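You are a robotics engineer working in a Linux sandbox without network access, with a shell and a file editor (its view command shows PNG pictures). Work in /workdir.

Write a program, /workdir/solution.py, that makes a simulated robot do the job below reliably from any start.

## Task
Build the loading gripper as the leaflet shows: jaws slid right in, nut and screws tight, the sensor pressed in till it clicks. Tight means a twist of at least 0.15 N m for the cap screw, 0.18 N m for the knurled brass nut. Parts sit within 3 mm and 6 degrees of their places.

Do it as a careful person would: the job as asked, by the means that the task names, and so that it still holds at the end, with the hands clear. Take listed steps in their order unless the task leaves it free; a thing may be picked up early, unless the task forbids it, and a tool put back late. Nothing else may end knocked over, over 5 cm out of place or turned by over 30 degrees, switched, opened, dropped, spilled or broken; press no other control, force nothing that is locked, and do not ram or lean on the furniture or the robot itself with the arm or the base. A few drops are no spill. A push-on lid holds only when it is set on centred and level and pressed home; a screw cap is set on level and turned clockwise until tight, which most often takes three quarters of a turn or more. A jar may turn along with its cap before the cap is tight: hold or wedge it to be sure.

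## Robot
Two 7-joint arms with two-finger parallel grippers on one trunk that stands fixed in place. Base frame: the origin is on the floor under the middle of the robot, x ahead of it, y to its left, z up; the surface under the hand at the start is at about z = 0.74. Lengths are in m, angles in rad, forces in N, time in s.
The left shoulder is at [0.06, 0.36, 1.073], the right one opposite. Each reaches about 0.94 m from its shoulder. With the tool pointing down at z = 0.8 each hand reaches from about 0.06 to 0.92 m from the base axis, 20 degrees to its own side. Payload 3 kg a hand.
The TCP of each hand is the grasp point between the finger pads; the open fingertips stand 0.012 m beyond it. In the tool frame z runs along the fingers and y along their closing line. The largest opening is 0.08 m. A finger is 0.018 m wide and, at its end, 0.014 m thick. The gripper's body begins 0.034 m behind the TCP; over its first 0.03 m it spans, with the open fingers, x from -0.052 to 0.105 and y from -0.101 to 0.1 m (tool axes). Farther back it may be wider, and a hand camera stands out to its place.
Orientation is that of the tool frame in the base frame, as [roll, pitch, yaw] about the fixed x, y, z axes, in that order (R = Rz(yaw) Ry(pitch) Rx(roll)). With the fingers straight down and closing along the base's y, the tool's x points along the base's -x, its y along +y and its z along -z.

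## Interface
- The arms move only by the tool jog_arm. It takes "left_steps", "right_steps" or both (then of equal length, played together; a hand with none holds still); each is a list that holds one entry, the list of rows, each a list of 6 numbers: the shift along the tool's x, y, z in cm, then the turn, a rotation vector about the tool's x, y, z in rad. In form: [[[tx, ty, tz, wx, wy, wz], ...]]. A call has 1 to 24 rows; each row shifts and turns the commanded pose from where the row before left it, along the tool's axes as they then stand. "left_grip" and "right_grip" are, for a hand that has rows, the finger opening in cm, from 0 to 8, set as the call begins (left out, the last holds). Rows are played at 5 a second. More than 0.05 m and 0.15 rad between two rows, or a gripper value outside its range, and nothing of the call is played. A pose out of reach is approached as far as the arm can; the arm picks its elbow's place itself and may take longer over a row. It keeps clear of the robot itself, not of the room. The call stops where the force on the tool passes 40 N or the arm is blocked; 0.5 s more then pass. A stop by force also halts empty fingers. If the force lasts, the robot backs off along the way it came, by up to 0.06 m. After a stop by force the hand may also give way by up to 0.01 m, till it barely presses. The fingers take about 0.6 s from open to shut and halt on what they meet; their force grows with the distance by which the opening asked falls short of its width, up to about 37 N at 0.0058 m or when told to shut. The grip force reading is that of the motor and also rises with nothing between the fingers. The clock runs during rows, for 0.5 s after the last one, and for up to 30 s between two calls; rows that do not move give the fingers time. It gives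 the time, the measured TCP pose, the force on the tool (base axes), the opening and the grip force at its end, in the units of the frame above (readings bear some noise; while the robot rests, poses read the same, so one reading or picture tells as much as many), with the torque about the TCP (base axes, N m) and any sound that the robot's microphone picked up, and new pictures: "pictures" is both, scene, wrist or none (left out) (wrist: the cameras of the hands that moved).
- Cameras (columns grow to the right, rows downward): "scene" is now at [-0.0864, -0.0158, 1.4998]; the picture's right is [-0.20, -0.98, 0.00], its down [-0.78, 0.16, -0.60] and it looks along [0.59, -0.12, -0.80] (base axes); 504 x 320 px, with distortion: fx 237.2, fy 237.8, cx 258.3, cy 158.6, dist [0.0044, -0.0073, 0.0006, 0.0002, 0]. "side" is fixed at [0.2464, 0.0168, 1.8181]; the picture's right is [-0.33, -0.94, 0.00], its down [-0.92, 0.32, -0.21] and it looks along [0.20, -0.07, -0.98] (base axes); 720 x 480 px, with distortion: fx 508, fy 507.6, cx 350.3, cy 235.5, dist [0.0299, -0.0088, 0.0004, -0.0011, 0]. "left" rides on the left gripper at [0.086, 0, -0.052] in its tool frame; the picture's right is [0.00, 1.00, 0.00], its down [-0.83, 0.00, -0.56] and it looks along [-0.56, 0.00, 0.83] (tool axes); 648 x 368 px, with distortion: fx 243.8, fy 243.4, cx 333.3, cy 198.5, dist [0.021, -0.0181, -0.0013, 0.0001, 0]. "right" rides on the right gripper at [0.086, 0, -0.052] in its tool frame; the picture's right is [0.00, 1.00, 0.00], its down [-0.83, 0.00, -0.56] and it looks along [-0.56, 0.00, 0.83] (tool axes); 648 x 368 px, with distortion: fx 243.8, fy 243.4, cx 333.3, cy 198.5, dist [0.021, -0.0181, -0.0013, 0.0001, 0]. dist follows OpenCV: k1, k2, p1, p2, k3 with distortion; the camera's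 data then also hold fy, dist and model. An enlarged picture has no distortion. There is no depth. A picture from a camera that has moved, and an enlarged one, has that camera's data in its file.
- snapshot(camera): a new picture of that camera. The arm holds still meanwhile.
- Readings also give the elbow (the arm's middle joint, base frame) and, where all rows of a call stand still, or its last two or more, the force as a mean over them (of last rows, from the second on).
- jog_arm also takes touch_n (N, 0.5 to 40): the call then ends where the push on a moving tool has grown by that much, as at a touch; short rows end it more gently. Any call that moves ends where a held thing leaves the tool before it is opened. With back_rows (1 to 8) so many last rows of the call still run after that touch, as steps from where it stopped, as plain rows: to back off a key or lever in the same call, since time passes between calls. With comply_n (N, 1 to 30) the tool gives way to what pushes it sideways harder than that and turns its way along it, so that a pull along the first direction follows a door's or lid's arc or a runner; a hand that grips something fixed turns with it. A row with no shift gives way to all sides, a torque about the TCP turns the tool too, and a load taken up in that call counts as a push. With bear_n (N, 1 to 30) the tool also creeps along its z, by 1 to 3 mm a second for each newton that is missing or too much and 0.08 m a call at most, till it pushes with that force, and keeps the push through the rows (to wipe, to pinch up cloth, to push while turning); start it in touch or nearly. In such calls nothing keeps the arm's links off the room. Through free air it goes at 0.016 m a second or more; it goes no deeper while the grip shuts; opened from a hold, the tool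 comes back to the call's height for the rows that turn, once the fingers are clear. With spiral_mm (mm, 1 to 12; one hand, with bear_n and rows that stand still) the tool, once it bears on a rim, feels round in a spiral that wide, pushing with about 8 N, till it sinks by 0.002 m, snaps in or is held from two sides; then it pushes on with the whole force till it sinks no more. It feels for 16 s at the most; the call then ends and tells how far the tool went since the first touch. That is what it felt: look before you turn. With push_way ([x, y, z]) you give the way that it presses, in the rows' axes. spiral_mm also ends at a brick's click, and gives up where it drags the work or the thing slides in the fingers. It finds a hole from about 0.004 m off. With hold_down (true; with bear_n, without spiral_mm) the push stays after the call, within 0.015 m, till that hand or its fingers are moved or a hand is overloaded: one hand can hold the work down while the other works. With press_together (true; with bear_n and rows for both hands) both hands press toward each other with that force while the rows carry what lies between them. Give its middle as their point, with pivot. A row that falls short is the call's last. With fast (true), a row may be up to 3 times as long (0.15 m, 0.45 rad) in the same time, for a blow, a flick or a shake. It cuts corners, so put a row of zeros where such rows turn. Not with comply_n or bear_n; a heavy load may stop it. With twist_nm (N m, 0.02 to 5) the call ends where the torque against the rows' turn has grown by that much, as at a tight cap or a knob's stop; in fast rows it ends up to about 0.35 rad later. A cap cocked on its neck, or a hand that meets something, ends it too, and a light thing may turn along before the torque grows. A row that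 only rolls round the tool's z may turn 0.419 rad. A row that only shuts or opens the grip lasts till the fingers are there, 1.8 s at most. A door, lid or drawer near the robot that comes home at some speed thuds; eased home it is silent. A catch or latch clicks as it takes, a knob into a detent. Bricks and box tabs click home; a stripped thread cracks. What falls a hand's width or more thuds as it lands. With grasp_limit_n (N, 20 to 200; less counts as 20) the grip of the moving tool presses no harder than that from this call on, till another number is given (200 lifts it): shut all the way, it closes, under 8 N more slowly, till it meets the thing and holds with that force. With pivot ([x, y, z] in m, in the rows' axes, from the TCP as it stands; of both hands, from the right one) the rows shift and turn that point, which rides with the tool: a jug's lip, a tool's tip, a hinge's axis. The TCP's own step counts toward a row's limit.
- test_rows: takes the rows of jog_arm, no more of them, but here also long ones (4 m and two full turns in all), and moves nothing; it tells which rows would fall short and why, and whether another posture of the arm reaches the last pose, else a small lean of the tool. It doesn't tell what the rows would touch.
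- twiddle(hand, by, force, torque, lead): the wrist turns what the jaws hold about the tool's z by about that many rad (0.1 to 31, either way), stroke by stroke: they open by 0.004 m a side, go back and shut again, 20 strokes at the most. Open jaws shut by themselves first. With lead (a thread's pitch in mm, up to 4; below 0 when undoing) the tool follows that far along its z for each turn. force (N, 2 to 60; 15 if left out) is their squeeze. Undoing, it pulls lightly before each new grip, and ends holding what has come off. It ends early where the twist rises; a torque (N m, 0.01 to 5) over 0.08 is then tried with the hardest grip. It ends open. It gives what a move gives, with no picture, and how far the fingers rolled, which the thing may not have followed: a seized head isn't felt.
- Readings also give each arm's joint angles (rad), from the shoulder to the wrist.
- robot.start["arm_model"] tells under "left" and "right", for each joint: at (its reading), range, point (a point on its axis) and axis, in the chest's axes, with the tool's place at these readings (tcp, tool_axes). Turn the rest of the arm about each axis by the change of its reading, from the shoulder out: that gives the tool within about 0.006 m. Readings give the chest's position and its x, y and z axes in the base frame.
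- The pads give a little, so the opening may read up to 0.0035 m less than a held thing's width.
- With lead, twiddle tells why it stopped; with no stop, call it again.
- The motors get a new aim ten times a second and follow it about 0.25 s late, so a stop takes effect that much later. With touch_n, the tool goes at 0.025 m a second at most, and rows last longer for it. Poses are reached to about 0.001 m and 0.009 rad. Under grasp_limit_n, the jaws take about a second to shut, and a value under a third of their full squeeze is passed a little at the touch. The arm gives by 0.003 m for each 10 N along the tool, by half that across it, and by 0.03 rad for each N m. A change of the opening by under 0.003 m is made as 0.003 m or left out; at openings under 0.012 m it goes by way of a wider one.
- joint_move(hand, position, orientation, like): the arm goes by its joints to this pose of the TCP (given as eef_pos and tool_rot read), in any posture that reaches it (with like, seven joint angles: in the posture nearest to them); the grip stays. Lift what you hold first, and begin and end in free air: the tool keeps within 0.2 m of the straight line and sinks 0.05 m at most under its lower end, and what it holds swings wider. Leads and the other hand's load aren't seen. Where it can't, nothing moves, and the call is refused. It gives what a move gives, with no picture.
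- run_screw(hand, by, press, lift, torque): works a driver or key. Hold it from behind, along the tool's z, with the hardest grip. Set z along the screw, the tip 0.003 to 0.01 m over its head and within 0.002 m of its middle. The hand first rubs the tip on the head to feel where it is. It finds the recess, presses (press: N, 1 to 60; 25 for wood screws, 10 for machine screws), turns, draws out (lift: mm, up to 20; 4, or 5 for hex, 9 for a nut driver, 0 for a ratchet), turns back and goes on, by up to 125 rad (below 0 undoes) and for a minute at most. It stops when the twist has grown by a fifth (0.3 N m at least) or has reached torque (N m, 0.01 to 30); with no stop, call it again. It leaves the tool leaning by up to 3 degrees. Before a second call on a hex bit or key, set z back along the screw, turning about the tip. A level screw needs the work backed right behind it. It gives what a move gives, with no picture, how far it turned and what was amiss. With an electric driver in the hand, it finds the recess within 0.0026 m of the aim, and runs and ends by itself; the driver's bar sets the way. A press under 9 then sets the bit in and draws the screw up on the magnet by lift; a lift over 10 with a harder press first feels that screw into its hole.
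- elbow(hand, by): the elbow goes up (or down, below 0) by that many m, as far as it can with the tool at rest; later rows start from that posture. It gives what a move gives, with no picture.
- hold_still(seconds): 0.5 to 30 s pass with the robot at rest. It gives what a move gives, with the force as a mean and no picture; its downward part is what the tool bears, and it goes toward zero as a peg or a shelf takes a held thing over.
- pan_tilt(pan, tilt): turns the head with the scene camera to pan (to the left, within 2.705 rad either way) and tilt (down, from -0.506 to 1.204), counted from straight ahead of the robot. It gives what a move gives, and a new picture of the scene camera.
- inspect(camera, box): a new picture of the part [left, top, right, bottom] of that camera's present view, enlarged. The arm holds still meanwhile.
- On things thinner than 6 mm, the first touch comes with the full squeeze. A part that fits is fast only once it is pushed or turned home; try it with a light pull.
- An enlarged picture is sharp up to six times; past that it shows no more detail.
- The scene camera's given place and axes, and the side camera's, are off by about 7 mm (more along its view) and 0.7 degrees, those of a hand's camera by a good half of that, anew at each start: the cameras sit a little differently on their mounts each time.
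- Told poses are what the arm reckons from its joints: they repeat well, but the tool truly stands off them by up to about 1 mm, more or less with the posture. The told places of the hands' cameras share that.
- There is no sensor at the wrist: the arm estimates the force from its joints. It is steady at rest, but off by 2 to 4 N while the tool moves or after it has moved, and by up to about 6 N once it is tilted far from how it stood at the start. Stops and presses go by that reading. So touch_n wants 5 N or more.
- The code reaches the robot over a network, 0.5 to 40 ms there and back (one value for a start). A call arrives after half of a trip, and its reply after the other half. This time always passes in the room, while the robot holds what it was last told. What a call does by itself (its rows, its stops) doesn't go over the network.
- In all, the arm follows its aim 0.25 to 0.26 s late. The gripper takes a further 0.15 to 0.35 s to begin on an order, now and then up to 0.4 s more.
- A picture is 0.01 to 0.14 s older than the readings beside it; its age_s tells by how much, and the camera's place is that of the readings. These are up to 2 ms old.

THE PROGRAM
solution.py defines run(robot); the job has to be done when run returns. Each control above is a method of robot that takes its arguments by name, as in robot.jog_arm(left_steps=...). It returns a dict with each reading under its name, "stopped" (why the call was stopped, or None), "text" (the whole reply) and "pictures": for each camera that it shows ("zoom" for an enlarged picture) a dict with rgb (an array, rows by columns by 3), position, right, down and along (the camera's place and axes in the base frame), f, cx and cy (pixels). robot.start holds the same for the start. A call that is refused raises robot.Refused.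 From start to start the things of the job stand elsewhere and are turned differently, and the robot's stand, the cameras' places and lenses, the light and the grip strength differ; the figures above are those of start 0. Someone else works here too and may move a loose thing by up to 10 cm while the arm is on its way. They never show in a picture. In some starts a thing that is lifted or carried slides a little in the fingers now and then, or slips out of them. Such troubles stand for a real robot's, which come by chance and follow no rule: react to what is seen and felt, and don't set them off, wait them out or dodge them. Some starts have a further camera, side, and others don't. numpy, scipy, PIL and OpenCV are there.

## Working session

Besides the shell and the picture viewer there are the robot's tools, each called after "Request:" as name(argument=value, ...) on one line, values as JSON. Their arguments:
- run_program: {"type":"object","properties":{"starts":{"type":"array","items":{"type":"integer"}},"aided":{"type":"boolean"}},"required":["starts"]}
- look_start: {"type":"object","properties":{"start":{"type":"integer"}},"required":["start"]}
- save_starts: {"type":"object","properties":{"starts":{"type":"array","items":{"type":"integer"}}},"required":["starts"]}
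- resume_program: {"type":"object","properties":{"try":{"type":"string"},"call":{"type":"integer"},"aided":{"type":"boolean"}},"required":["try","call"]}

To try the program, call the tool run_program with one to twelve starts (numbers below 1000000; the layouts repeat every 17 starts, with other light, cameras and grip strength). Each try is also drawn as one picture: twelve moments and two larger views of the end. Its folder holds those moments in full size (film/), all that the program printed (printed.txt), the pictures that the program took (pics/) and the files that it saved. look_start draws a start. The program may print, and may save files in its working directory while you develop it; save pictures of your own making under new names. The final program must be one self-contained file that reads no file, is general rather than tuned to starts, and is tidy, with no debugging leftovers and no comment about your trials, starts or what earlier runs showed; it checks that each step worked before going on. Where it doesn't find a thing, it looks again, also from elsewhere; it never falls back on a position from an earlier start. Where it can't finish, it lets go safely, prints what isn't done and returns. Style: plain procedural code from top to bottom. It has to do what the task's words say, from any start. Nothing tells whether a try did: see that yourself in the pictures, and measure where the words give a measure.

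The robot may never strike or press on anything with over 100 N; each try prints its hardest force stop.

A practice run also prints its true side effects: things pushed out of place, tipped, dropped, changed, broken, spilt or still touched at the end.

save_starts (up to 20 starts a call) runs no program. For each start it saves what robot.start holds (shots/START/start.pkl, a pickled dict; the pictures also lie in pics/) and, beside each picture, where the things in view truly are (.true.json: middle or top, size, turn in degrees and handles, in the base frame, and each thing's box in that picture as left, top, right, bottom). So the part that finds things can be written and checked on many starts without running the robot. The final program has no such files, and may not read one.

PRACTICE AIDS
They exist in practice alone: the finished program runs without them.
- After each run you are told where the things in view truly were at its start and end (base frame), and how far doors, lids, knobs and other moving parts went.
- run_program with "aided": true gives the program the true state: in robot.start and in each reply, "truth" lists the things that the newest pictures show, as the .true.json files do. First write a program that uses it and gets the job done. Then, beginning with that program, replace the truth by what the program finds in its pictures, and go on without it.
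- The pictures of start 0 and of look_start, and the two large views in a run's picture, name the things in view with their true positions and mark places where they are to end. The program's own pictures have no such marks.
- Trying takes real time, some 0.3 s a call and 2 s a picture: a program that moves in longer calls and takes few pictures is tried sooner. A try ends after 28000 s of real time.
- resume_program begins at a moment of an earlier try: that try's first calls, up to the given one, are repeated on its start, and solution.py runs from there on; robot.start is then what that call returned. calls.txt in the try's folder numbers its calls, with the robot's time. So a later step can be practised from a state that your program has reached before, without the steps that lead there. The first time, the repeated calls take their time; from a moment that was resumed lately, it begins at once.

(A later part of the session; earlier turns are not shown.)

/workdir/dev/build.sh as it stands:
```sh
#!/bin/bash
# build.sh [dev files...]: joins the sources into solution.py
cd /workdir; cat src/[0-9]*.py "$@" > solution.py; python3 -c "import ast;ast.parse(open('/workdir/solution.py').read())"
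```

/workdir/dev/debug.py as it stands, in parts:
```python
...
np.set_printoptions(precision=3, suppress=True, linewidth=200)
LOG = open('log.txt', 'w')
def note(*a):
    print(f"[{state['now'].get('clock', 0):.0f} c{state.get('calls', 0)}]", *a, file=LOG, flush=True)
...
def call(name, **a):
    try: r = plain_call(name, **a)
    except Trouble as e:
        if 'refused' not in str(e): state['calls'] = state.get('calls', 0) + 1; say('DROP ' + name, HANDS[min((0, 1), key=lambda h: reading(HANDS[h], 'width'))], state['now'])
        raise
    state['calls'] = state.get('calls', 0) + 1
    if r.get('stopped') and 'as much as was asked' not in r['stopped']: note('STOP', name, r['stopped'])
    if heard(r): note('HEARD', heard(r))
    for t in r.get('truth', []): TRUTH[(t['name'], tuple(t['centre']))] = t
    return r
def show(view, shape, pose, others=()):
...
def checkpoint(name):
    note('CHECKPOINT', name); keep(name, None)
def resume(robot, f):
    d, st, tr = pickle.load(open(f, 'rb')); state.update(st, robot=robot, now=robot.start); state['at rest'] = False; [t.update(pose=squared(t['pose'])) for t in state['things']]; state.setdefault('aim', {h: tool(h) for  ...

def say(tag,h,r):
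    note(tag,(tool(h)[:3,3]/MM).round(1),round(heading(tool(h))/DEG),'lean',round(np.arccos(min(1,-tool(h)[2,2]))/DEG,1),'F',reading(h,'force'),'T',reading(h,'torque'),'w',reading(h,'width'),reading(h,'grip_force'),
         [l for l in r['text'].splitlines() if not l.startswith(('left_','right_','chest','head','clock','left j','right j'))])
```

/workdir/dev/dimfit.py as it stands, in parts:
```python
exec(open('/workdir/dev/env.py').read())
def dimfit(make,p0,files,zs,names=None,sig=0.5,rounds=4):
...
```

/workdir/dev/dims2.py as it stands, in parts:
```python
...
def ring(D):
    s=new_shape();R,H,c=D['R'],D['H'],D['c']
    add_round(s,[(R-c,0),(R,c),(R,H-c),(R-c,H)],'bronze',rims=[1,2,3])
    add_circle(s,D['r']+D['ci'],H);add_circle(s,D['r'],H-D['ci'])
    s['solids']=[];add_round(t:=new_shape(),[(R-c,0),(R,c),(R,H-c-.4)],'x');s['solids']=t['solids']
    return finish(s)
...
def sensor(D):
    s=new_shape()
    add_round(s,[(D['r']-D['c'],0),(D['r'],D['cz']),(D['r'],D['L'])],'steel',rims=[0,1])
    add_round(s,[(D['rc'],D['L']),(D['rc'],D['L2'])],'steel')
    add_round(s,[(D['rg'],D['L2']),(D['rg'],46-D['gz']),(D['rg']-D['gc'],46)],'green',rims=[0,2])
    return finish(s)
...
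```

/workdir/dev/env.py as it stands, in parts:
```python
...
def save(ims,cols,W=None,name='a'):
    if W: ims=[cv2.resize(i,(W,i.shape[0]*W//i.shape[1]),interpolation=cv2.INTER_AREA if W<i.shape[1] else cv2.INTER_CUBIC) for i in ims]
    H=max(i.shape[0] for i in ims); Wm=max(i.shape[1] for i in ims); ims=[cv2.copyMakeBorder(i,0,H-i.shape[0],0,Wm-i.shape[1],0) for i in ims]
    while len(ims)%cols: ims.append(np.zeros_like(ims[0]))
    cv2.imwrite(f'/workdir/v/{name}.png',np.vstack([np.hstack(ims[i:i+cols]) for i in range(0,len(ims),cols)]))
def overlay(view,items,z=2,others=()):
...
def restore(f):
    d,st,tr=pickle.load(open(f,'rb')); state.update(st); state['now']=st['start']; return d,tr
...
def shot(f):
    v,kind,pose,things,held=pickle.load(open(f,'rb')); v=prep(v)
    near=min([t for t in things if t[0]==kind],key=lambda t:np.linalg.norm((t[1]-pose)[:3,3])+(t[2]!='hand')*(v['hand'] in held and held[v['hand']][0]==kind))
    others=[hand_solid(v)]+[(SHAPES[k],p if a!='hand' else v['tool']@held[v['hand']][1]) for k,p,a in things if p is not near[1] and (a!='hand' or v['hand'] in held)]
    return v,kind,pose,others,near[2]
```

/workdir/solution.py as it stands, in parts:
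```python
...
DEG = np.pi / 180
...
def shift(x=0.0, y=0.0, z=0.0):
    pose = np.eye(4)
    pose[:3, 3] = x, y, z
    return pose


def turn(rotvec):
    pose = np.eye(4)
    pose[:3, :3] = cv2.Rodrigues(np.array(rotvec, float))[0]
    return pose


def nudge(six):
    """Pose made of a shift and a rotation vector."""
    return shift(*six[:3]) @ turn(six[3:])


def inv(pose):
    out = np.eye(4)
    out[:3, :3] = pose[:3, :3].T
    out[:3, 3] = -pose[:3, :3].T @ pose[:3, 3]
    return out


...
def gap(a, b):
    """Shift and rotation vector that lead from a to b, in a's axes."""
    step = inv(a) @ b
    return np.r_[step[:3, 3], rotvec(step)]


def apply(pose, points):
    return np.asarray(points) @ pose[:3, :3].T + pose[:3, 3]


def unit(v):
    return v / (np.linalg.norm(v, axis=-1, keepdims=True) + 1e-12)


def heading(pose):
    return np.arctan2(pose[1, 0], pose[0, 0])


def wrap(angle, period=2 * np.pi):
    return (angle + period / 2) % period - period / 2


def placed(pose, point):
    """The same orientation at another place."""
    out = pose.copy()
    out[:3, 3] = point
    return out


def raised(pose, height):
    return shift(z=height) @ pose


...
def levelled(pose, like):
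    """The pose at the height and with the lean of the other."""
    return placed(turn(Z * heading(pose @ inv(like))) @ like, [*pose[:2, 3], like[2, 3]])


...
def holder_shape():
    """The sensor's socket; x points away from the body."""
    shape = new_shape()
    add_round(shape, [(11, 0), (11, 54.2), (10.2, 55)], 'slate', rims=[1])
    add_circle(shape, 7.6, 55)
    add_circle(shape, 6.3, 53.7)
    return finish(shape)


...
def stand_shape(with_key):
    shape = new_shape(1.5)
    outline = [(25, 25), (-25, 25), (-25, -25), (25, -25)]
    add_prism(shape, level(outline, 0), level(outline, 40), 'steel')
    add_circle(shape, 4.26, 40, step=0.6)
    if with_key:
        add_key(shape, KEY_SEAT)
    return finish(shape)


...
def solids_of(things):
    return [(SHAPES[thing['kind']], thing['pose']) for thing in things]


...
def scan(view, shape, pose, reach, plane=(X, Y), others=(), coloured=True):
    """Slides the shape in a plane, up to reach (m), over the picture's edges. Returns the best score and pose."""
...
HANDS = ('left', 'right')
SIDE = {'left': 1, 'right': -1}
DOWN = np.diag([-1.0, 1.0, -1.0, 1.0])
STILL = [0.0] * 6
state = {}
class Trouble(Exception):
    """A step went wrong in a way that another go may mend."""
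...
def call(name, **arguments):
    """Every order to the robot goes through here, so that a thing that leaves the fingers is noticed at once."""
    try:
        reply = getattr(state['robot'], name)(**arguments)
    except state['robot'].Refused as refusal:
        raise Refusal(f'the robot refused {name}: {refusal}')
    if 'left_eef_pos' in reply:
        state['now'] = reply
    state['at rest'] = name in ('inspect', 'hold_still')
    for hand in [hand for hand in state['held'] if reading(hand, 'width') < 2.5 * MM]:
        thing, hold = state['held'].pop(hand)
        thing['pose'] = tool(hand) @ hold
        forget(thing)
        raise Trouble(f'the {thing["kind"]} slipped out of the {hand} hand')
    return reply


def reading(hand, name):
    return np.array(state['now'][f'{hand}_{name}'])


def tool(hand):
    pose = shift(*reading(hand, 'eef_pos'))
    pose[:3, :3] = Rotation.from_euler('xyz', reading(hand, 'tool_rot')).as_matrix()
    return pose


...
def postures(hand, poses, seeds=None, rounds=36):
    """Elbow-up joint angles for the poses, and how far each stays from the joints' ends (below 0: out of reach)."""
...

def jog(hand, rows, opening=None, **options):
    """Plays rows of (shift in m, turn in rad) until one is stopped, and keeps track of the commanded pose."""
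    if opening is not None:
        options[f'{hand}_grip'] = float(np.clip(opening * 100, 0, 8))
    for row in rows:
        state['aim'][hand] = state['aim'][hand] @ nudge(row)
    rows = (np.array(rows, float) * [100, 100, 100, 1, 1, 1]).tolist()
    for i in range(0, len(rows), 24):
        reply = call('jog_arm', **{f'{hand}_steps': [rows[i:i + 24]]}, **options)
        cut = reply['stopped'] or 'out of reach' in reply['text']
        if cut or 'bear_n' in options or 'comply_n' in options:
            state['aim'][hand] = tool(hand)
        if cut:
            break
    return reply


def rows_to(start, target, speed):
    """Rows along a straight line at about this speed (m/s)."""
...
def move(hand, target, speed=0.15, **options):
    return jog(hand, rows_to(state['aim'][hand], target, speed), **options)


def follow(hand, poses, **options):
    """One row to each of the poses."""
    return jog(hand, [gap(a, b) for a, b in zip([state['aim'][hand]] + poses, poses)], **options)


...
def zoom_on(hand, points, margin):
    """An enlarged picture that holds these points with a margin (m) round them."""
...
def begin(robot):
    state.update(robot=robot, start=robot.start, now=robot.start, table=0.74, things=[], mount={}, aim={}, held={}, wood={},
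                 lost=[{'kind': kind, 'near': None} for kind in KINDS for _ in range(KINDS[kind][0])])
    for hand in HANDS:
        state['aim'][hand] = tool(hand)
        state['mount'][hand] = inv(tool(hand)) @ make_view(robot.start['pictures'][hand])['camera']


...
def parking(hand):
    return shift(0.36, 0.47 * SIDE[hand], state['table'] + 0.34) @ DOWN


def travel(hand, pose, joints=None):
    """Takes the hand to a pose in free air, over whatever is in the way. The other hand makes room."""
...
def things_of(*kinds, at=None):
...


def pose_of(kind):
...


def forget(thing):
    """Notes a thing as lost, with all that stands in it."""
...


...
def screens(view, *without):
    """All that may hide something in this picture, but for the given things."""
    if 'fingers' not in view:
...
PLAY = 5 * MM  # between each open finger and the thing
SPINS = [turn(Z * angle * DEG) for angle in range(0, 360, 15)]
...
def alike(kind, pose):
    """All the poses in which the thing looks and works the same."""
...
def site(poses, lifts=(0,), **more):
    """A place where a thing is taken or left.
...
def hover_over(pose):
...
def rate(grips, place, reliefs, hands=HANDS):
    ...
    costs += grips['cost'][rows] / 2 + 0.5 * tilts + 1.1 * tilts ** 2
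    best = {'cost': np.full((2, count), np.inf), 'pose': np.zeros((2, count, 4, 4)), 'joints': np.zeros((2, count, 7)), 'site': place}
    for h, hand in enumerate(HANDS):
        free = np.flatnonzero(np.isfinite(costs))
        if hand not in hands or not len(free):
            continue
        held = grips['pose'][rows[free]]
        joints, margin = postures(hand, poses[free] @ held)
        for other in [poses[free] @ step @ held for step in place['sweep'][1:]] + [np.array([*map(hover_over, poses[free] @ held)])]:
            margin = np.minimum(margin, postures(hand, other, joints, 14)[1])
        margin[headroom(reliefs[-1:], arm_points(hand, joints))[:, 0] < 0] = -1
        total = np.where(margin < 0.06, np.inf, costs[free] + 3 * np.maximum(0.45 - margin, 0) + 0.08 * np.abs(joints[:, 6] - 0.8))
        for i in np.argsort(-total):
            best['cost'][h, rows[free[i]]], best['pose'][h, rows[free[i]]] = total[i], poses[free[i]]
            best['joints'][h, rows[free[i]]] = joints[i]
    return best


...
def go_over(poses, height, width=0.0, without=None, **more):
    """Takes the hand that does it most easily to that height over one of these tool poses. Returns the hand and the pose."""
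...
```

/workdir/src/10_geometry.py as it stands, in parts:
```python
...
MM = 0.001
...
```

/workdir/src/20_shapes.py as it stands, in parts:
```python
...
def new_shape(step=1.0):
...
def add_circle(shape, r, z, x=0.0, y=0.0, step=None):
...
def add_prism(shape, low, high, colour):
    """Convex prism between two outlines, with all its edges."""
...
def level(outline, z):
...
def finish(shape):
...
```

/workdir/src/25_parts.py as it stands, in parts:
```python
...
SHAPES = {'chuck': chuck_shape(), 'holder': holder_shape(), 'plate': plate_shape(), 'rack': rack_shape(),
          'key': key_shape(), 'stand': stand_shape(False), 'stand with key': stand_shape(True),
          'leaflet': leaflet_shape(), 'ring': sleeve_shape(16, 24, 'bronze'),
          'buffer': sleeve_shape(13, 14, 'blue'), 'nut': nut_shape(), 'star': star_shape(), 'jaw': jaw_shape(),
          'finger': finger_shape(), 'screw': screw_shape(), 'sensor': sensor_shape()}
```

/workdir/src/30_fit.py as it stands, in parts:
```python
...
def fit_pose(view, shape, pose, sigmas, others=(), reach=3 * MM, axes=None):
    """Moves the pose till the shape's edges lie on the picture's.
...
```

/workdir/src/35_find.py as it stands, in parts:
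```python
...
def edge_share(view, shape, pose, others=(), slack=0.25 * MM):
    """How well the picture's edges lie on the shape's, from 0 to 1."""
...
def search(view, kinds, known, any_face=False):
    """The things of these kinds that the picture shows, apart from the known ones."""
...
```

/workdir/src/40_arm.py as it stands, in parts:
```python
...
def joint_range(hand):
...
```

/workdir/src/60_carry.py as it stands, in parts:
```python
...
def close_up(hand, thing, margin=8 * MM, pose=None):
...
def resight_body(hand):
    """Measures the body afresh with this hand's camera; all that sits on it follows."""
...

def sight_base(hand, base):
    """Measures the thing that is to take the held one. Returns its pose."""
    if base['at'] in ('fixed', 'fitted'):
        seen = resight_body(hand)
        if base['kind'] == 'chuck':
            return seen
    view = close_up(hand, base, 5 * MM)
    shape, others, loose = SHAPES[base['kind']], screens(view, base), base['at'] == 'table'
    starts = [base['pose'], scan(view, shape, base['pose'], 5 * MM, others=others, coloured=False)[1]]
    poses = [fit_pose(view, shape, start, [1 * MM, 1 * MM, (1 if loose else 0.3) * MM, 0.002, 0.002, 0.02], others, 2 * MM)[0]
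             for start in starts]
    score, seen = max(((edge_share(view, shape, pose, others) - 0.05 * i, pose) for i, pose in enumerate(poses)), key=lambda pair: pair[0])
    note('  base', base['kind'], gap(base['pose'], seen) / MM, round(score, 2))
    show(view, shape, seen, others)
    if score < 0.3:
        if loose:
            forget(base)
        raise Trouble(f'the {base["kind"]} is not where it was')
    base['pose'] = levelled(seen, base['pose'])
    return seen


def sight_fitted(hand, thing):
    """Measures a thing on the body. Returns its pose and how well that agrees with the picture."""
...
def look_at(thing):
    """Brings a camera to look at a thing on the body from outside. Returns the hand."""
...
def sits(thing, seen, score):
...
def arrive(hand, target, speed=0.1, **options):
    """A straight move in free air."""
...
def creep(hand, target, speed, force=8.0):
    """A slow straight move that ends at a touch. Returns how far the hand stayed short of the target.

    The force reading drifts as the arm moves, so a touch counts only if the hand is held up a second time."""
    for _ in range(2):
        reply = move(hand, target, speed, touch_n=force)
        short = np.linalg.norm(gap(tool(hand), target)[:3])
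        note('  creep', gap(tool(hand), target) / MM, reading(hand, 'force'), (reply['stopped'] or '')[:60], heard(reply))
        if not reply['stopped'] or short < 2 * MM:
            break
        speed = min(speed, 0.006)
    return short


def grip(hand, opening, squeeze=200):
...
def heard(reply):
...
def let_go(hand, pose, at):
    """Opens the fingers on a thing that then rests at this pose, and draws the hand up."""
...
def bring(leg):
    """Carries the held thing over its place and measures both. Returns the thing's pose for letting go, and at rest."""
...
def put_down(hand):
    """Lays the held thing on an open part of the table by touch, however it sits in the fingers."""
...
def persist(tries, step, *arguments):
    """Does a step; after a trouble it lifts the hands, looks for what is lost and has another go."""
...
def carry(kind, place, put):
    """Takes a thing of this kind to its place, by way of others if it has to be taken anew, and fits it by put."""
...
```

View /workdir/v/a.png

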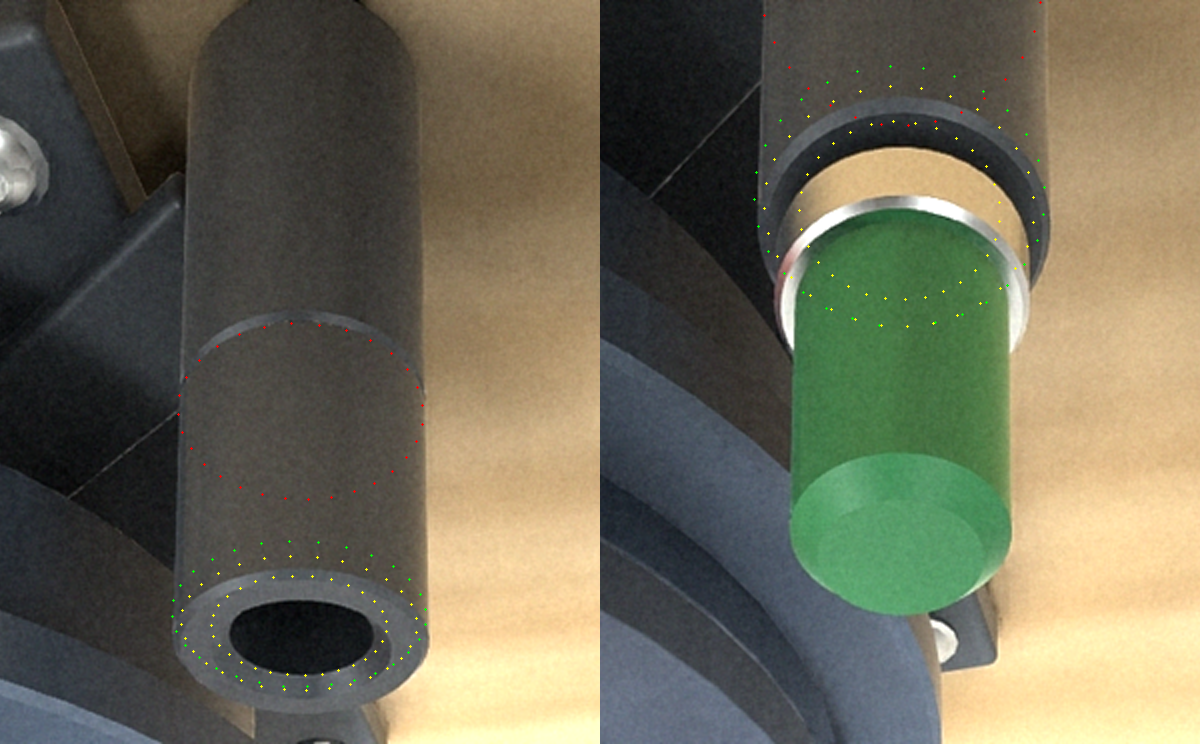

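```bash
cd /workdir; python3 - <<'E'
exec(open('/workdir/dev/env.py').read())
d,tr=restore('/workdir/runs/032_start0/screw2.pkl')
print(joint_range('left'),joint_range('right'))
E
cat > dev/sub.py <<'E'
def sub(f,a,b):
    f='/workdir/src/'+[x for x in __import__('os').listdir('/workdir/src') if x.startswith(f)][0]
    s=open(f).read(); assert s.count(a)==1,(f,a,s.count(a)); open(f,'w').write(s.replace(a,b))
def redef(f,name,new):
    import re,os
    f='/workdir/src/'+[x for x in os.listdir('/workdir/src') if x.startswith(f)][0]
    s=open(f).read(); m=re.search(r'^def '+name+r'\(.*?(?=^\S|\Z)(?<=\n)',s[:],re.S|re.M)
    i=m.start(); j=re.compile(r'\n\n\n|\Z').search(s,i).start()
    tail=s[j:] if j<len(s) else '\n'
    s=s[:i]+new.strip('\n')+tail if new.strip() else s[:i]+tail.lstrip('\n')
    open(f,'w').write(s)
E
cat > dev/t6.py <<'E'
exec(open('/workdir/dev/env.py').read())
# free fit of the stand and key in several close-ups
for f in ('034_start0/s0539','033_start0/s0508','033_start0/s0592','034_start0/s0452','033_start0/s0520'):
    v,kind,pose,others,at=shot(f'/workdir/runs/{f}.pkl')
    out=[]
    for half,h in ((25,40),(25,38),(24.7,40),(25,39)):
        shape=new_shape(1.0); o=[(half,half),(-half,half),(-half,-half),(half,-half)]
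        add_prism(shape,level(o,0),level(o,h),'steel'); add_circle(shape,4.26,h,step=.6); finish(shape)
        if kind=='stand':
            p,s=fit_pose(v,shape,pose,[3*MM]*3+[.002,.002,.02],others,3*MM); out.append((p[:3,3].round(4)*1000,round(edge_share(v,shape,p,others),2)))
    print(f,kind,pose[:3,3]*1000,out)
    if f.endswith('539'): save([overlay(v,[(SHAPES[kind],pose)],2,others)],1,1000)
E
python3 dev/t6.py
```

```text
(array([-2.862, -1.728, -2.862,  0.62 , -2.862, -0.576, -3.648]), array([2.862, 1.728, 2.862, 3.037, 2.862, 3.124, 2.077])) (array([-2.862, -1.728, -2.862,  0.62 , -2.862, -0.576, -3.648]), array([2.862, 1.728, 2.862, 3.037, 2.862, 3.124, 2.077]))
034_start0/s0539 stand [ 652.22  -345.38   738.212] [(array([ 652.2, -345.4,  738.1]), np.float64(0.9)), (array([ 652.2, -345.3,  740.2]), np.float64(0.82)), (array([ 652.1, -344.4,  740.4]), np.float64(0.89)), (array([ 652.2, -345.2,  739.2]), np.float64(0.89))]
033_start0/s0508 stand [ 652.248 -345.336  738.301] [(array([ 652.3, -345.4,  738.2]), np.float64(0.87)), (array([ 652.3, -345.3,  740.2]), np.float64(0.83)), (array([ 652.2, -344.3,  740.5]), np.float64(0.87)), (array([ 652.3, -345.3,  739.2]), np.float64(0.86))]
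033_start0/s0592 stand [ 652.397 -345.637  738.351] [(array([ 652.4, -345.6,  738.3]), np.float64(0.88)), (array([ 652.4, -345.6,  740.3]), np.float64(0.82)), (array([ 652.3, -344.6,  740.6]), np.float64(0.87)), (array([ 652.4, -345.5,  739.3]), np.float64(0.87))]
034_start0/s0452 key [ 652.075 -345.387  744.439] []
033_start0/s0520 key [ 651.315 -346.503  744.131] []
```

View /workdir/v/a.png

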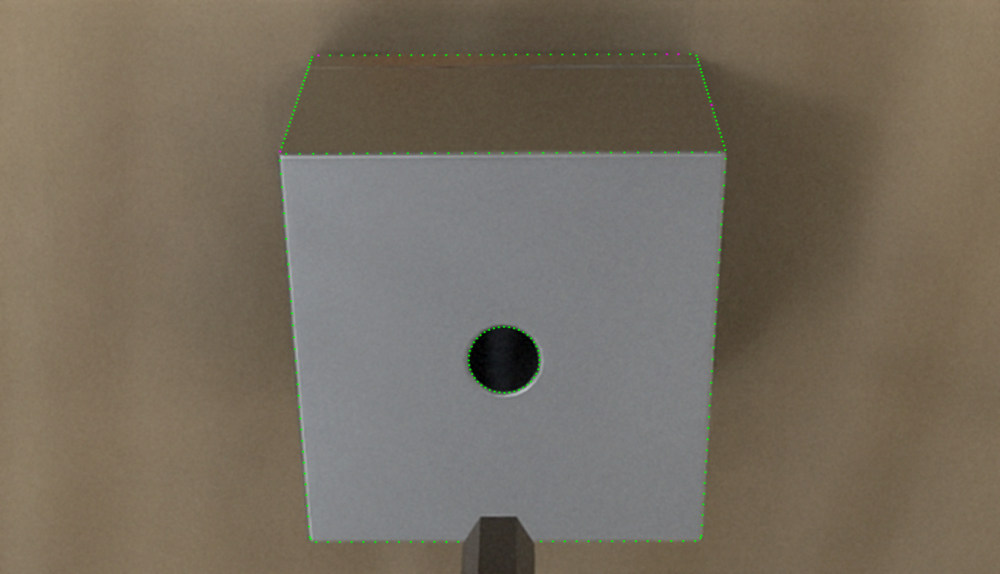

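```bash
cd /workdir; python3 - <<'E'
exec(open('dev/sub.py').read())
sub('25','''[(11, 0), (11, 54.2), (10.2, 55)], 'slate', rims=[1])
    add_circle(shape, 7.6, 55)
    add_circle(shape, 6.3, 53.7)''','''[(11, 0), (11, 57.2), (10.2, 58)], 'slate', rims=[1])
    add_circle(shape, 7.6, 58)
    add_circle(shape, 6.3, 56.7)''')
sub('25',"outline = [(25, 25), (-25, 25), (-25, -25), (25, -25)]","outline = [(24.8, 24.8), (-24.8, 24.8), (-24.8, -24.8), (24.8, -24.8)]")
# arms
redef('40','jog','''
def jog(hand, rows, opening=None, **options):
    """Plays rows of (shift in m, turn in rad) until one is stopped, and keeps track of the commanded pose."""
    if opening is not None:
        options[f'{hand}_grip'] = float(np.clip(opening * 100, 0, 8))
    pivot = shift(*options.get('pivot', ()))
    for row in rows:
        state['aim'][hand] = state['aim'][hand] @ pivot @ nudge(row) @ inv(pivot)
    rows = (np.array(rows, float) * [100, 100, 100, 1, 1, 1]).tolist()
    for i in range(0, len(rows), 24):
        reply = call('jog_arm', **{f'{hand}_steps': [rows[i:i + 24]]}, **options)
        cut = reply['stopped'] or 'out of reach' in reply['text']
        if cut or 'bear_n' in options:
            state['aim'][hand] = tool(hand)
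        if cut:
            break
    return reply
''')
redef('40','follow','''
def rolls(angle, step):
    """Rows that turn the tool about its own axis."""
    n = max(1, int(np.ceil(abs(angle) / step)))
    return [[0, 0, 0, 0, 0, angle / n]] * n
''')
sub('40','''    state['at rest'] = name in''','''    state['sounds'] += ''.join(line for line in reply['text'].splitlines() if line.startswith('heard'))
    state['at rest'] = name in''')
sub('40',"wood={},\n","wood={}, sounds='',\n")
sub('55','''        for other in [poses[free] @ step @ held for step in place['sweep'][1:]] + [np.array([*map(hover_over, poses[free] @ held)])]:
            margin = np.minimum(margin, postures(hand, other, joints, 14)[1])
''','''        margin = np.minimum(margin, postures(hand, np.array([*map(hover_over, poses[free] @ held)]), joints, 14)[1])
        swept = joints
        for step in place['sweep'][1:]:
            swept, left = postures(hand, poses[free] @ step @ held, swept, 16)
            margin = np.minimum(margin, left)
''')
sub('55',"np.abs(joints[:, 6] - 0.8))","np.abs(joints[:, 6] + 0.8))")
redef('60','heard','')
sub('60',", (reply['stopped'] or '')[:60], heard(reply))",", (reply['stopped'] or '')[:60])")
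redef('60','sight_base','''
def riders(thing):
    """The jaw, finger and screw that slide in a slot together with this one of them."""
    body = pose_of('chuck')[:3, 3]
    return [other for other in things_of('jaw', 'finger', 'screw', at='fitted')
            if unit((other['pose'][:3, 3] - body)[:2]) @ unit((thing['pose'][:3, 3] - body)[:2]) > 0]


def sight_slider(hand, thing):
    """Measures a jaw, or the finger on it, wherever along its slot it stands; its riders follow. Returns its pose."""
    group, shape, old = riders(thing), SHAPES[thing['kind']], thing['pose']
    for slides in ([0], range(-12, 25, 3)):
        view = zoom_on(hand, np.vstack([apply(old @ shift(x * MM), shape['corners']) for x in slides]), 5 * MM)
        tried = []
        for x in slides:
            start = old @ shift(x * MM)
            others = screens(view, *group) + [(other, start @ inv(old) @ at) for other, at in solids_of(group) if at is not old]
            seen = fit_pose(view, shape, start, [1 * MM, 1 * MM, 0.3 * MM, 0.002, 0.002, 0.02], others, 2 * MM)[0]
            tried.append((edge_share(view, shape, seen, others), seen))
        score, seen = max(tried, key=lambda pair: pair[0])
        note('  slider', thing['kind'], gap(old, seen) / MM, round(score, 2))
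        show(view, shape, seen, others)
        if score > 0.7 and np.linalg.norm(gap(old, seen)[:3]) < 2 * MM:
            break
    if score < 0.4:
        raise Trouble(f'the {thing["kind"]} is not to be seen in its place')
    for rider in group:
        rider['pose'] = levelled(seen, old) @ inv(old) @ rider['pose']
    return seen


def sight_base(hand, base):
    """Measures the thing that is to take the held one. Returns its pose."""
    if base['at'] in ('fixed', 'fitted'):
        seen = resight_body(hand)
        if base['kind'] != 'holder':
            return seen if base['kind'] == 'chuck' else sight_slider(hand, base)
    view = close_up(hand, base, 5 * MM)
    shape, others, loose = SHAPES[base['kind']], screens(view, base), base['at'] == 'table'
    starts = [base['pose'], scan(view, shape, base['pose'], 5 * MM, others=others, coloured=False)[1]]
    poses = [fit_pose(view, shape, start, [1 * MM, 1 * MM, (1 if loose else 0.3) * MM, 0.002, 0.002, 0.02], others, 2 * MM)[0]
             for start in starts]
    score, seen = max(((edge_share(view, shape, pose, others) - 0.05 * i, pose) for i, pose in enumerate(poses)), key=lambda pair: pair[0])
    note('  base', base['kind'], gap(base['pose'], seen) / MM, round(score, 2))
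    show(view, shape, seen, others)
    if score < 0.3:
        if loose:
            forget(base)
        raise Trouble(f'the {base["kind"]} is not where it was')
    base['pose'] = levelled(seen, base['pose'])
    return seen
''')
redef('60','deliver','')
E
tail -c 300 src/60_carry.py
cat > src/70_steps.py <<'E'


# ---------------------------------------------------------------- the steps of the leaflet
# Each step does only what is still to be done, so it can be begun again after a trouble.
# Heights are in mm over the floor of the slots, or over the foot of the part that takes the next.

POST_TOP, JAW_OUT, NUT_START, NUT_HOME, SCREW_START, SCREW_HOME, SENSOR_HOME = 50.5, 42, 59, 51, -0.5, -7.5, 38
PITCH = 1.25
STROKE = 240 * DEG  # the key fits its socket again after that
NUT_TWIST, SCREW_TWIST = 0.26, 0.38  # well over what counts as tight, since the arm only estimates the twist


def slot(i):
    return pose_of('chuck') @ turn(Z * 120 * i * DEG)


def on_slot(kind, i):
    """The fitted thing of this kind on a slot, or None."""
    return next((thing for thing in things_of(kind, at='fitted') if (inv(slot(i)) @ thing['pose'])[0, 3] > 0), None)


def fit_on_post(kind, height, lifts):
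    def place():
        poses = [slot(0) @ shift(z=height * MM) @ turn(Z * np.pi / 3) @ spin for spin in SPINS[::8 if kind == 'star' else 1]]
        return site(poses, lifts, on=things_of('chuck')[0], at='fitted', entry=(POST_TOP - height) * MM)
    if not things_of(kind, at='fitted'):
        carry(kind, place, lower)


def jaw_site(i):
    return site([slot(i) @ shift(JAW_OUT * MM)], sweep=[shift(x * MM) for x in (0, 25, 52)], on=things_of('chuck')[0], at='fitted',
                entry=0, above=0.08)


def slide_in(leg):
    """Sets the held jaw's nose on the ledge and slides it along its slot to the ring."""
    hand, pose = leg['hand'], bring(leg)[0]
    back = inv(state['held'][hand][1])
    arrive(hand, pose @ shift(51 * MM, 0, 3 * MM) @ back, 0.05)
    creep(hand, pose @ shift(51 * MM, 0, -0.3 * MM) @ back, 0.005)
    for out, speed in ((40, 0.007), (22, 0.02), (3, 0.02), (-1.5, 0.004)):
        if creep(hand, pose @ shift(out * MM, 0, -0.3 * MM) @ back, speed, 14 if out > 0 else 10) > 3.5 * MM:
            move(hand, pose @ shift(53 * MM) @ back, 0.02)
            raise Trouble('the jaw sticks in its slot')
    let_go(hand, pose, 'fitted')


def push_jaw(i):
    """Pushes a jaw that stands out of its place in again with the shut fingers, and checks it."""
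    jaw = on_slot('jaw', i)
    shown = on_slot('finger', i) or jaw
    for _ in range(3):
        out = (inv(slot(i)) @ shown['pose'])[0, 3] - (JAW_OUT + 6 * (shown is not jaw)) * MM
        note('jaw', i, 'out', out / MM)
        if out < 1.2 * MM:
            return
        behind = slot(i) @ shift((JAW_OUT + 26 + 9 + 4) * MM + out, 0, (17 + 12) * MM)
        hand, pose = go_over([behind @ turn(Z * yaw) @ DOWN for yaw in (0, np.pi)], 0.07)
        arrive(hand, raised(pose, 0.03), opening=0)
        if creep(hand, pose, 0.02) > 2 * MM:
            raise Trouble('the fingers do not get behind the jaw')
        creep(hand, shift(*-slot(i)[:3, 0] * (out + 6 * MM)) @ pose, 0.005, 10)
        move(hand, pose, 0.03)
        move(hand, hover_over(pose))
        for thing in riders(jaw):
            thing['pose'] = shift(*-slot(i)[:3, 0] * out) @ thing['pose']
        sight_base(look_at(shown), shown)
    raise Trouble('a jaw does not stay in')


def fit_jaws():
    for i in range(3):
        if not on_slot('jaw', i):
            carry('jaw', lambda: jaw_site(i), slide_in)
            checkpoint(f'jaw{i}')
        push_jaw(i)


def nut_site():
    return site([pose_of('chuck') @ shift(z=NUT_START * MM) @ spin for spin in SPINS], on=things_of('chuck')[0], at='fitted',
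                entry=4 * MM, sweep=[turn(-Z * angle) for angle in (0, 1.0, 2.0, 3.1)], centred=True)


def start_nut(leg):
    """Sets the held nut on its thread and gives it half a turn."""
    hand, pose = leg['hand'], bring(leg)[0]
    hold = state['held'][hand][1]
    arrive(hand, raised(pose, 7 * MM) @ inv(hold), 0.04)
    creep(hand, raised(pose, 3 * MM) @ inv(hold), 0.005)
    jog(hand, [STILL] * 8, bear_n=6)
    if (tool(hand) @ hold - pose)[2, 3] > 2.2 * MM:
        jog(hand, [STILL] * 3, bear_n=8, spiral_mm=3)
    note('  nut on', gap(pose, tool(hand) @ hold) / MM, reading(hand, 'force'))
    if (tool(hand) @ hold - pose)[2, 3] > 2.2 * MM:
        raise Trouble('the nut does not go on its thread')
    jog(hand, [gap(np.eye(4), hold @ turn(-Z * 0.14) @ inv(hold))] * 22, bear_n=6)
    note('  nut turned', gap(pose, tool(hand) @ hold) / MM, reading(hand, 'force'))
    let_go(hand, raised(pose, -0.5 * MM), 'fitted')


def turn_to_middle(hand, point):
    """The upright tool pose at this point, with the wrist at least a radian from its ends."""
    low, high = joint_range(hand)
    roll = reading(hand, 'joint angles')[6]
    return placed(turn(Z * (heading(tool(hand) @ DOWN) + SIDE[hand] * (np.clip(roll, low[6] + 1, high[6] - 1) - roll))) @ DOWN, point)


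def twist_held(hand, angle):
    """Grips, turns on by that angle while the pads slip, and opens. Returns the twist that the thing withstood."""
    grip(hand, 0)
    jog(hand, rolls(angle, 0.03))
    loaded = reading(hand, 'torque')[2]
    grip(hand, reading(hand, 'width') + 2 * PLAY)
    note('  twist', loaded - reading(hand, 'torque')[2], reading(hand, 'force'))
    return loaded - reading(hand, 'torque')[2]


def tighten_nut(nut):
    hand, pose = go_over([shift(*nut['pose'][:2, 3], nut['pose'][2, 3] + 13.5 * MM) @ spin @ DOWN for spin in SPINS], 0.05, 26.6 * MM, nut)
    height = (inv(pose_of('chuck')) @ nut['pose'])[2, 3] / MM
    resight_body(hand)
    for _ in range(6):
        grasp = placed(turn(Z * heading(tool(hand) @ DOWN)) @ DOWN, apply(pose_of('chuck'), Z * (height + 13.5) * MM))
        if tool(hand)[2, 3] > grasp[2, 3] + 0.02:
            arrive(hand, raised(grasp, 0.015), 0.06, opening=0.038)
        if creep(hand, grasp, 0.015) > 2 * MM:
            raise Trouble('the fingers came down on the nut')
        reply = call('twiddle', hand=hand, by=31, force=25, lead=PITCH, torque=NUT_TWIST)
        say('  twiddle', hand, reply)
        state['aim'][hand] = tool(hand)
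        height = max(height - PITCH * abs(reply['fingers rolled']) / (2 * np.pi), NUT_HOME)
        nut['pose'] = pose_of('chuck') @ shift(z=height * MM)
        if 'twist' in reply['text'] and height < NUT_HOME + 2:
            arrive(hand, turn_to_middle(hand, apply(pose_of('chuck'), Z * (NUT_HOME + 13.5) * MM)), 0.02)
            if twist_held(hand, 0.36) > 0.19:
                break
    else:
        raise Trouble('the nut does not get tight')
    nut['pose'] = pose_of('chuck') @ shift(z=NUT_HOME * MM)
    move(hand, hover_over(tool(hand)), 0.1)
    grip(hand, 0.06)
    seen, score = sight_fitted(hand, nut)
    if not sits(nut, seen, score):
        raise Trouble('the nut is not down on the star')
    sight_fitted(hand, things_of('star')[0])


def fit_nut():
    if not things_of('nut', at='fitted'):
        carry('nut', nut_site, start_nut)
        checkpoint('nut on')
    tighten_nut(things_of('nut')[0])


def fit_fingers():
    for i in range(3):
        jaw = on_slot('jaw', i)
        if not on_slot('finger', i):
            carry('finger', lambda: site([jaw['pose'] @ shift(6 * MM, 0, 27 * MM)], (0.2,), on=jaw, at='fitted', entry=7 * MM), lower)
            checkpoint(f'finger{i}')


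def screw_site(finger):
    return site(alike('screw', finger['pose'] @ shift(z=SCREW_START * MM)), (0, 2), on=finger, at='fitted', entry=(9.5 - SCREW_START) * MM)


def key_site(finger, screw):
    """The key's tip a little over the screw's head, with room for a whole stroke of the wrist."""
    tip = shift(*finger['pose'][:2, 3], screw['pose'][2, 3] + 30 * MM)
    return site([tip @ spin for spin in SPINS], on=finger, screw=screw, at='screw', entry=0, above=0.03, centred=True,
                sweep=[turn(-Z * angle) for angle in np.linspace(0, STROKE, 5)])


def screw_height(hand, screw, finger):
    """Measures how high the screw's tip stands over the finger's foot (mm)."""
    base = sight_slider(hand, finger)
    view, shape = close_up(hand, screw, 10 * MM), SHAPES['screw']
    others = screens(view, screw)
    poses = [fit_pose(view, shape, base @ shift(z=z * MM), [0.3 * MM, 0.3 * MM, 2 * MM] + [0.002] * 3, others, 1.5 * MM)[0]
             for z in np.arange(SCREW_HOME, 4, 2)]
    score, seen = max(((edge_share(view, shape, pose, others), pose) for pose in poses), key=lambda pair: pair[0])
    note('  screw', gap(base, seen) / MM, round(score, 2))
    show(view, shape, seen, others)
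    if score < 0.35:
        forget(screw)
        raise Trouble('the screw is not in its hole')
    screw['pose'] = seen
    return gap(base, seen)[2] / MM


def drive(leg):
    """Runs a screw home with the held key, stroke by stroke, till it withstands the twist."""
    hand, finger, screw = leg['hand'], leg['site']['on'], leg['site']['screw']
    bring(leg)
    upright, tight = turn(Z * heading(tool(hand) @ DOWN)) @ DOWN, False
    for stroke in range(16):
        if stroke % 4 == 0:
            height, tip = screw_height(hand, screw, finger), state['held'][hand][1][:3, 3]
        arrive(hand, placed(upright, apply(finger['pose'], Z * (max(height, SCREW_HOME) + 26) * MM)) @ shift(*-tip), 0.04)
        jog(hand, [STILL] * 5, bear_n=7)
        z0 = (inv(finger['pose']) @ tool(hand) @ shift(*tip))[:3, 3] / MM
        turning = {'pivot': tip.tolist(), 'twist_nm': SCREW_TWIST}
        if jog(hand, rolls(STROKE, 0.41 if height > SCREW_HOME + 1.6 else 0.18), bear_n=7, **turning)['stopped']:
            jog(hand, rolls(-0.15, 0.05), pivot=tip.tolist())
            tight = 'torque' in (jog(hand, rolls(0.45, 0.02), **turning)['stopped'] or '')
            jog(hand, rolls(-0.12, 0.05), pivot=tip.tolist())
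        note('  stroke', stroke, round(height, 1), z0, (inv(finger['pose']) @ tool(hand) @ shift(*tip))[:3, 3] / MM, reading(hand, 'joint angles')[6], tight)
        height -= PITCH * STROKE / (2 * np.pi)
        turned = wrap(heading(upright @ DOWN) - heading(tool(hand) @ DOWN) - STROKE / 2) + STROKE / 2
        clear = (apply(finger['pose'], Z * (max(height, SCREW_HOME) + 34) * MM) - apply(tool(hand), tip))[2]
        jog(hand, [[0, 0, -clear / 2, 0, 0, 0]] * 2 + [STILL] + rolls(-turned, 0.41), pivot=tip.tolist())
        state['aim'][hand] = tool(hand)
        if tight:
            break
    move(hand, raised(tool(hand), 0.02), 0.05)
    screw['tight'] = screw_height(hand, screw, finger) < SCREW_HOME + 0.8 and tight
    if not screw['tight']:
        raise Trouble('the screw is not tight yet')


def fit_screws():
    for i in range(3):
        if not on_slot('screw', i):
            carry('screw', lambda: screw_site(on_slot('finger', i)), lower)
            checkpoint(f'screw{i}')
    for i in range(3):
        if not on_slot('screw', i).get('tight'):
            carry('key', lambda: key_site(on_slot('finger', i), on_slot('screw', i)), drive)
            checkpoint(f'tight{i}')
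    if not things_of('key', at='stand'):
        carry('key', stand_site, lower)


def press_sensor(sensor):
    """Presses the sensor home with the shut fingers."""
    top = Z * (SENSOR_HOME + 46 + 12) * MM
    hand, pose = go_over([pose_of('holder') @ shift(*top) @ spin @ DOWN for spin in SPINS], 0.05, without=sensor)
    resight_body(hand)
    pose = placed(pose, apply(pose_of('holder'), top))
    arrive(hand, raised(pose, 0.008), 0.05, opening=0)
    say('  press', hand, move(hand, raised(pose, -0.018), 0.004, touch_n=33))
    note('  pressed', gap(pose, tool(hand)) / MM)
    move(hand, raised(pose, 0.02), 0.03)
    move(hand, hover_over(pose), opening=0.06)
    sensor['pose'] = pose_of('holder') @ shift(z=SENSOR_HOME * MM)
    seen, score = sight_fitted(hand, sensor)
    clicked = 'snap' in state['sounds'] or 'click' in state['sounds']
    if not sits(sensor, seen, score) or not (clicked or gap(sensor['pose'], seen)[2] < 0.4 * MM):
        raise Trouble('the sensor has not clicked home')


def fit_sensor():
    holder = things_of('holder')[0]
    if not things_of('sensor', at='fitted'):
        state['sounds'] = ''
        carry('sensor', lambda: site(alike('sensor', holder['pose'] @ shift(z=(SENSOR_HOME + 2) * MM)), (0, 3), on=holder, at='fitted',
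                                     entry=18 * MM), lower)
        checkpoint('sensor in')
    press_sensor(things_of('sensor')[0])


def check_jaws():
    for i in range(3):
        sight_base(look_at(on_slot('finger', i)), on_slot('finger', i))
        push_jaw(i)


STEPS = [('finding the parts', 2, survey), ('the ring', 8, fit_on_post, 'ring', 0, (0.5, 4, 6, 8, 10)), ('the jaws', 14, fit_jaws),
         ('the buffer', 8, fit_on_post, 'buffer', 24, (0.5, 4)), ('the star', 8, fit_on_post, 'star', 38, (0.3,)),
         ('the nut', 8, fit_nut), ('the fingers', 14, fit_fingers), ('the screws', 20, fit_screws), ('the sensor', 8, fit_sensor),
         ('the last check', 4, check_jaws)]


def leave():
    """Leaves nothing in the hands and takes them out of the way."""
    for hand, (thing, _) in list(state['held'].items()):
        if thing['kind'] == 'key' and thing['puts'] < 5 and things_of('stand'):
            carry('key', stand_site, lower)
        else:
            put_down(hand)
    for hand in HANDS:
        travel(hand, parking(hand))


def work(steps):
    for i, (name, *step) in enumerate(steps):
        try:
            persist(*step)
            checkpoint(name)
        except Trouble as trouble:
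            print(f'Stopped at {name}: {trouble}. Not done: {", ".join(step[0] for step in steps[i:])}.')
            for hand in HANDS:
                persist(2, lift_clear, hand)
            return
    print('The loading gripper is built.')


def run(robot):
    begin(robot)
    try:
        work(STEPS)
        persist(3, leave)
    except Trouble as trouble:
        print(f'The hands could not be cleared away: {trouble}.')
E
python3 - <<'E'
s=open('/workdir/dev/debug.py').read()
s=s.replace("    if heard(r): note('HEARD', heard(r))\n","    if 'heard' in r['text']: note('HEARD', [l for l in r['text'].splitlines() if 'heard' in l])\n")
s=s.replace("state['at rest'] = False; [t","state['at rest'] = False; state.setdefault('sounds', ''); [t")
open('/workdir/dev/debug.py','w').write(s)
E
dev/build.sh dev/debug.py; python3 - <<'E'
import ast,builtins
src=open('/workdir/solution.py').read(); t=ast.parse(src)
g={}
exec(src.replace("open('log.txt', 'w')","open('/dev/null','w')"),g)
import symtable
def walk(st):
    for s in st.get_symbols():
        if s.is_global() and s.is_referenced() and s.get_name() not in g and not hasattr(builtins,s.get_name()): print('undefined',s.get_name(),st.get_name())
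    for c in st.get_children(): walk(c)
walk(symtable.symtable(src,'s','exec'))
E
```

```text
g['puts'] += 1
        if leg['site'] is goal:
            put(leg)
            if thing['at'] == 'fitted':
                confirm(leg['hand'], thing)
            thing.update(puts=0, tried=[])
            return thing
        lower(leg)
    raise Trouble(f'the {kind} does not get to its place')


undefined angle top
undefined kind top
```

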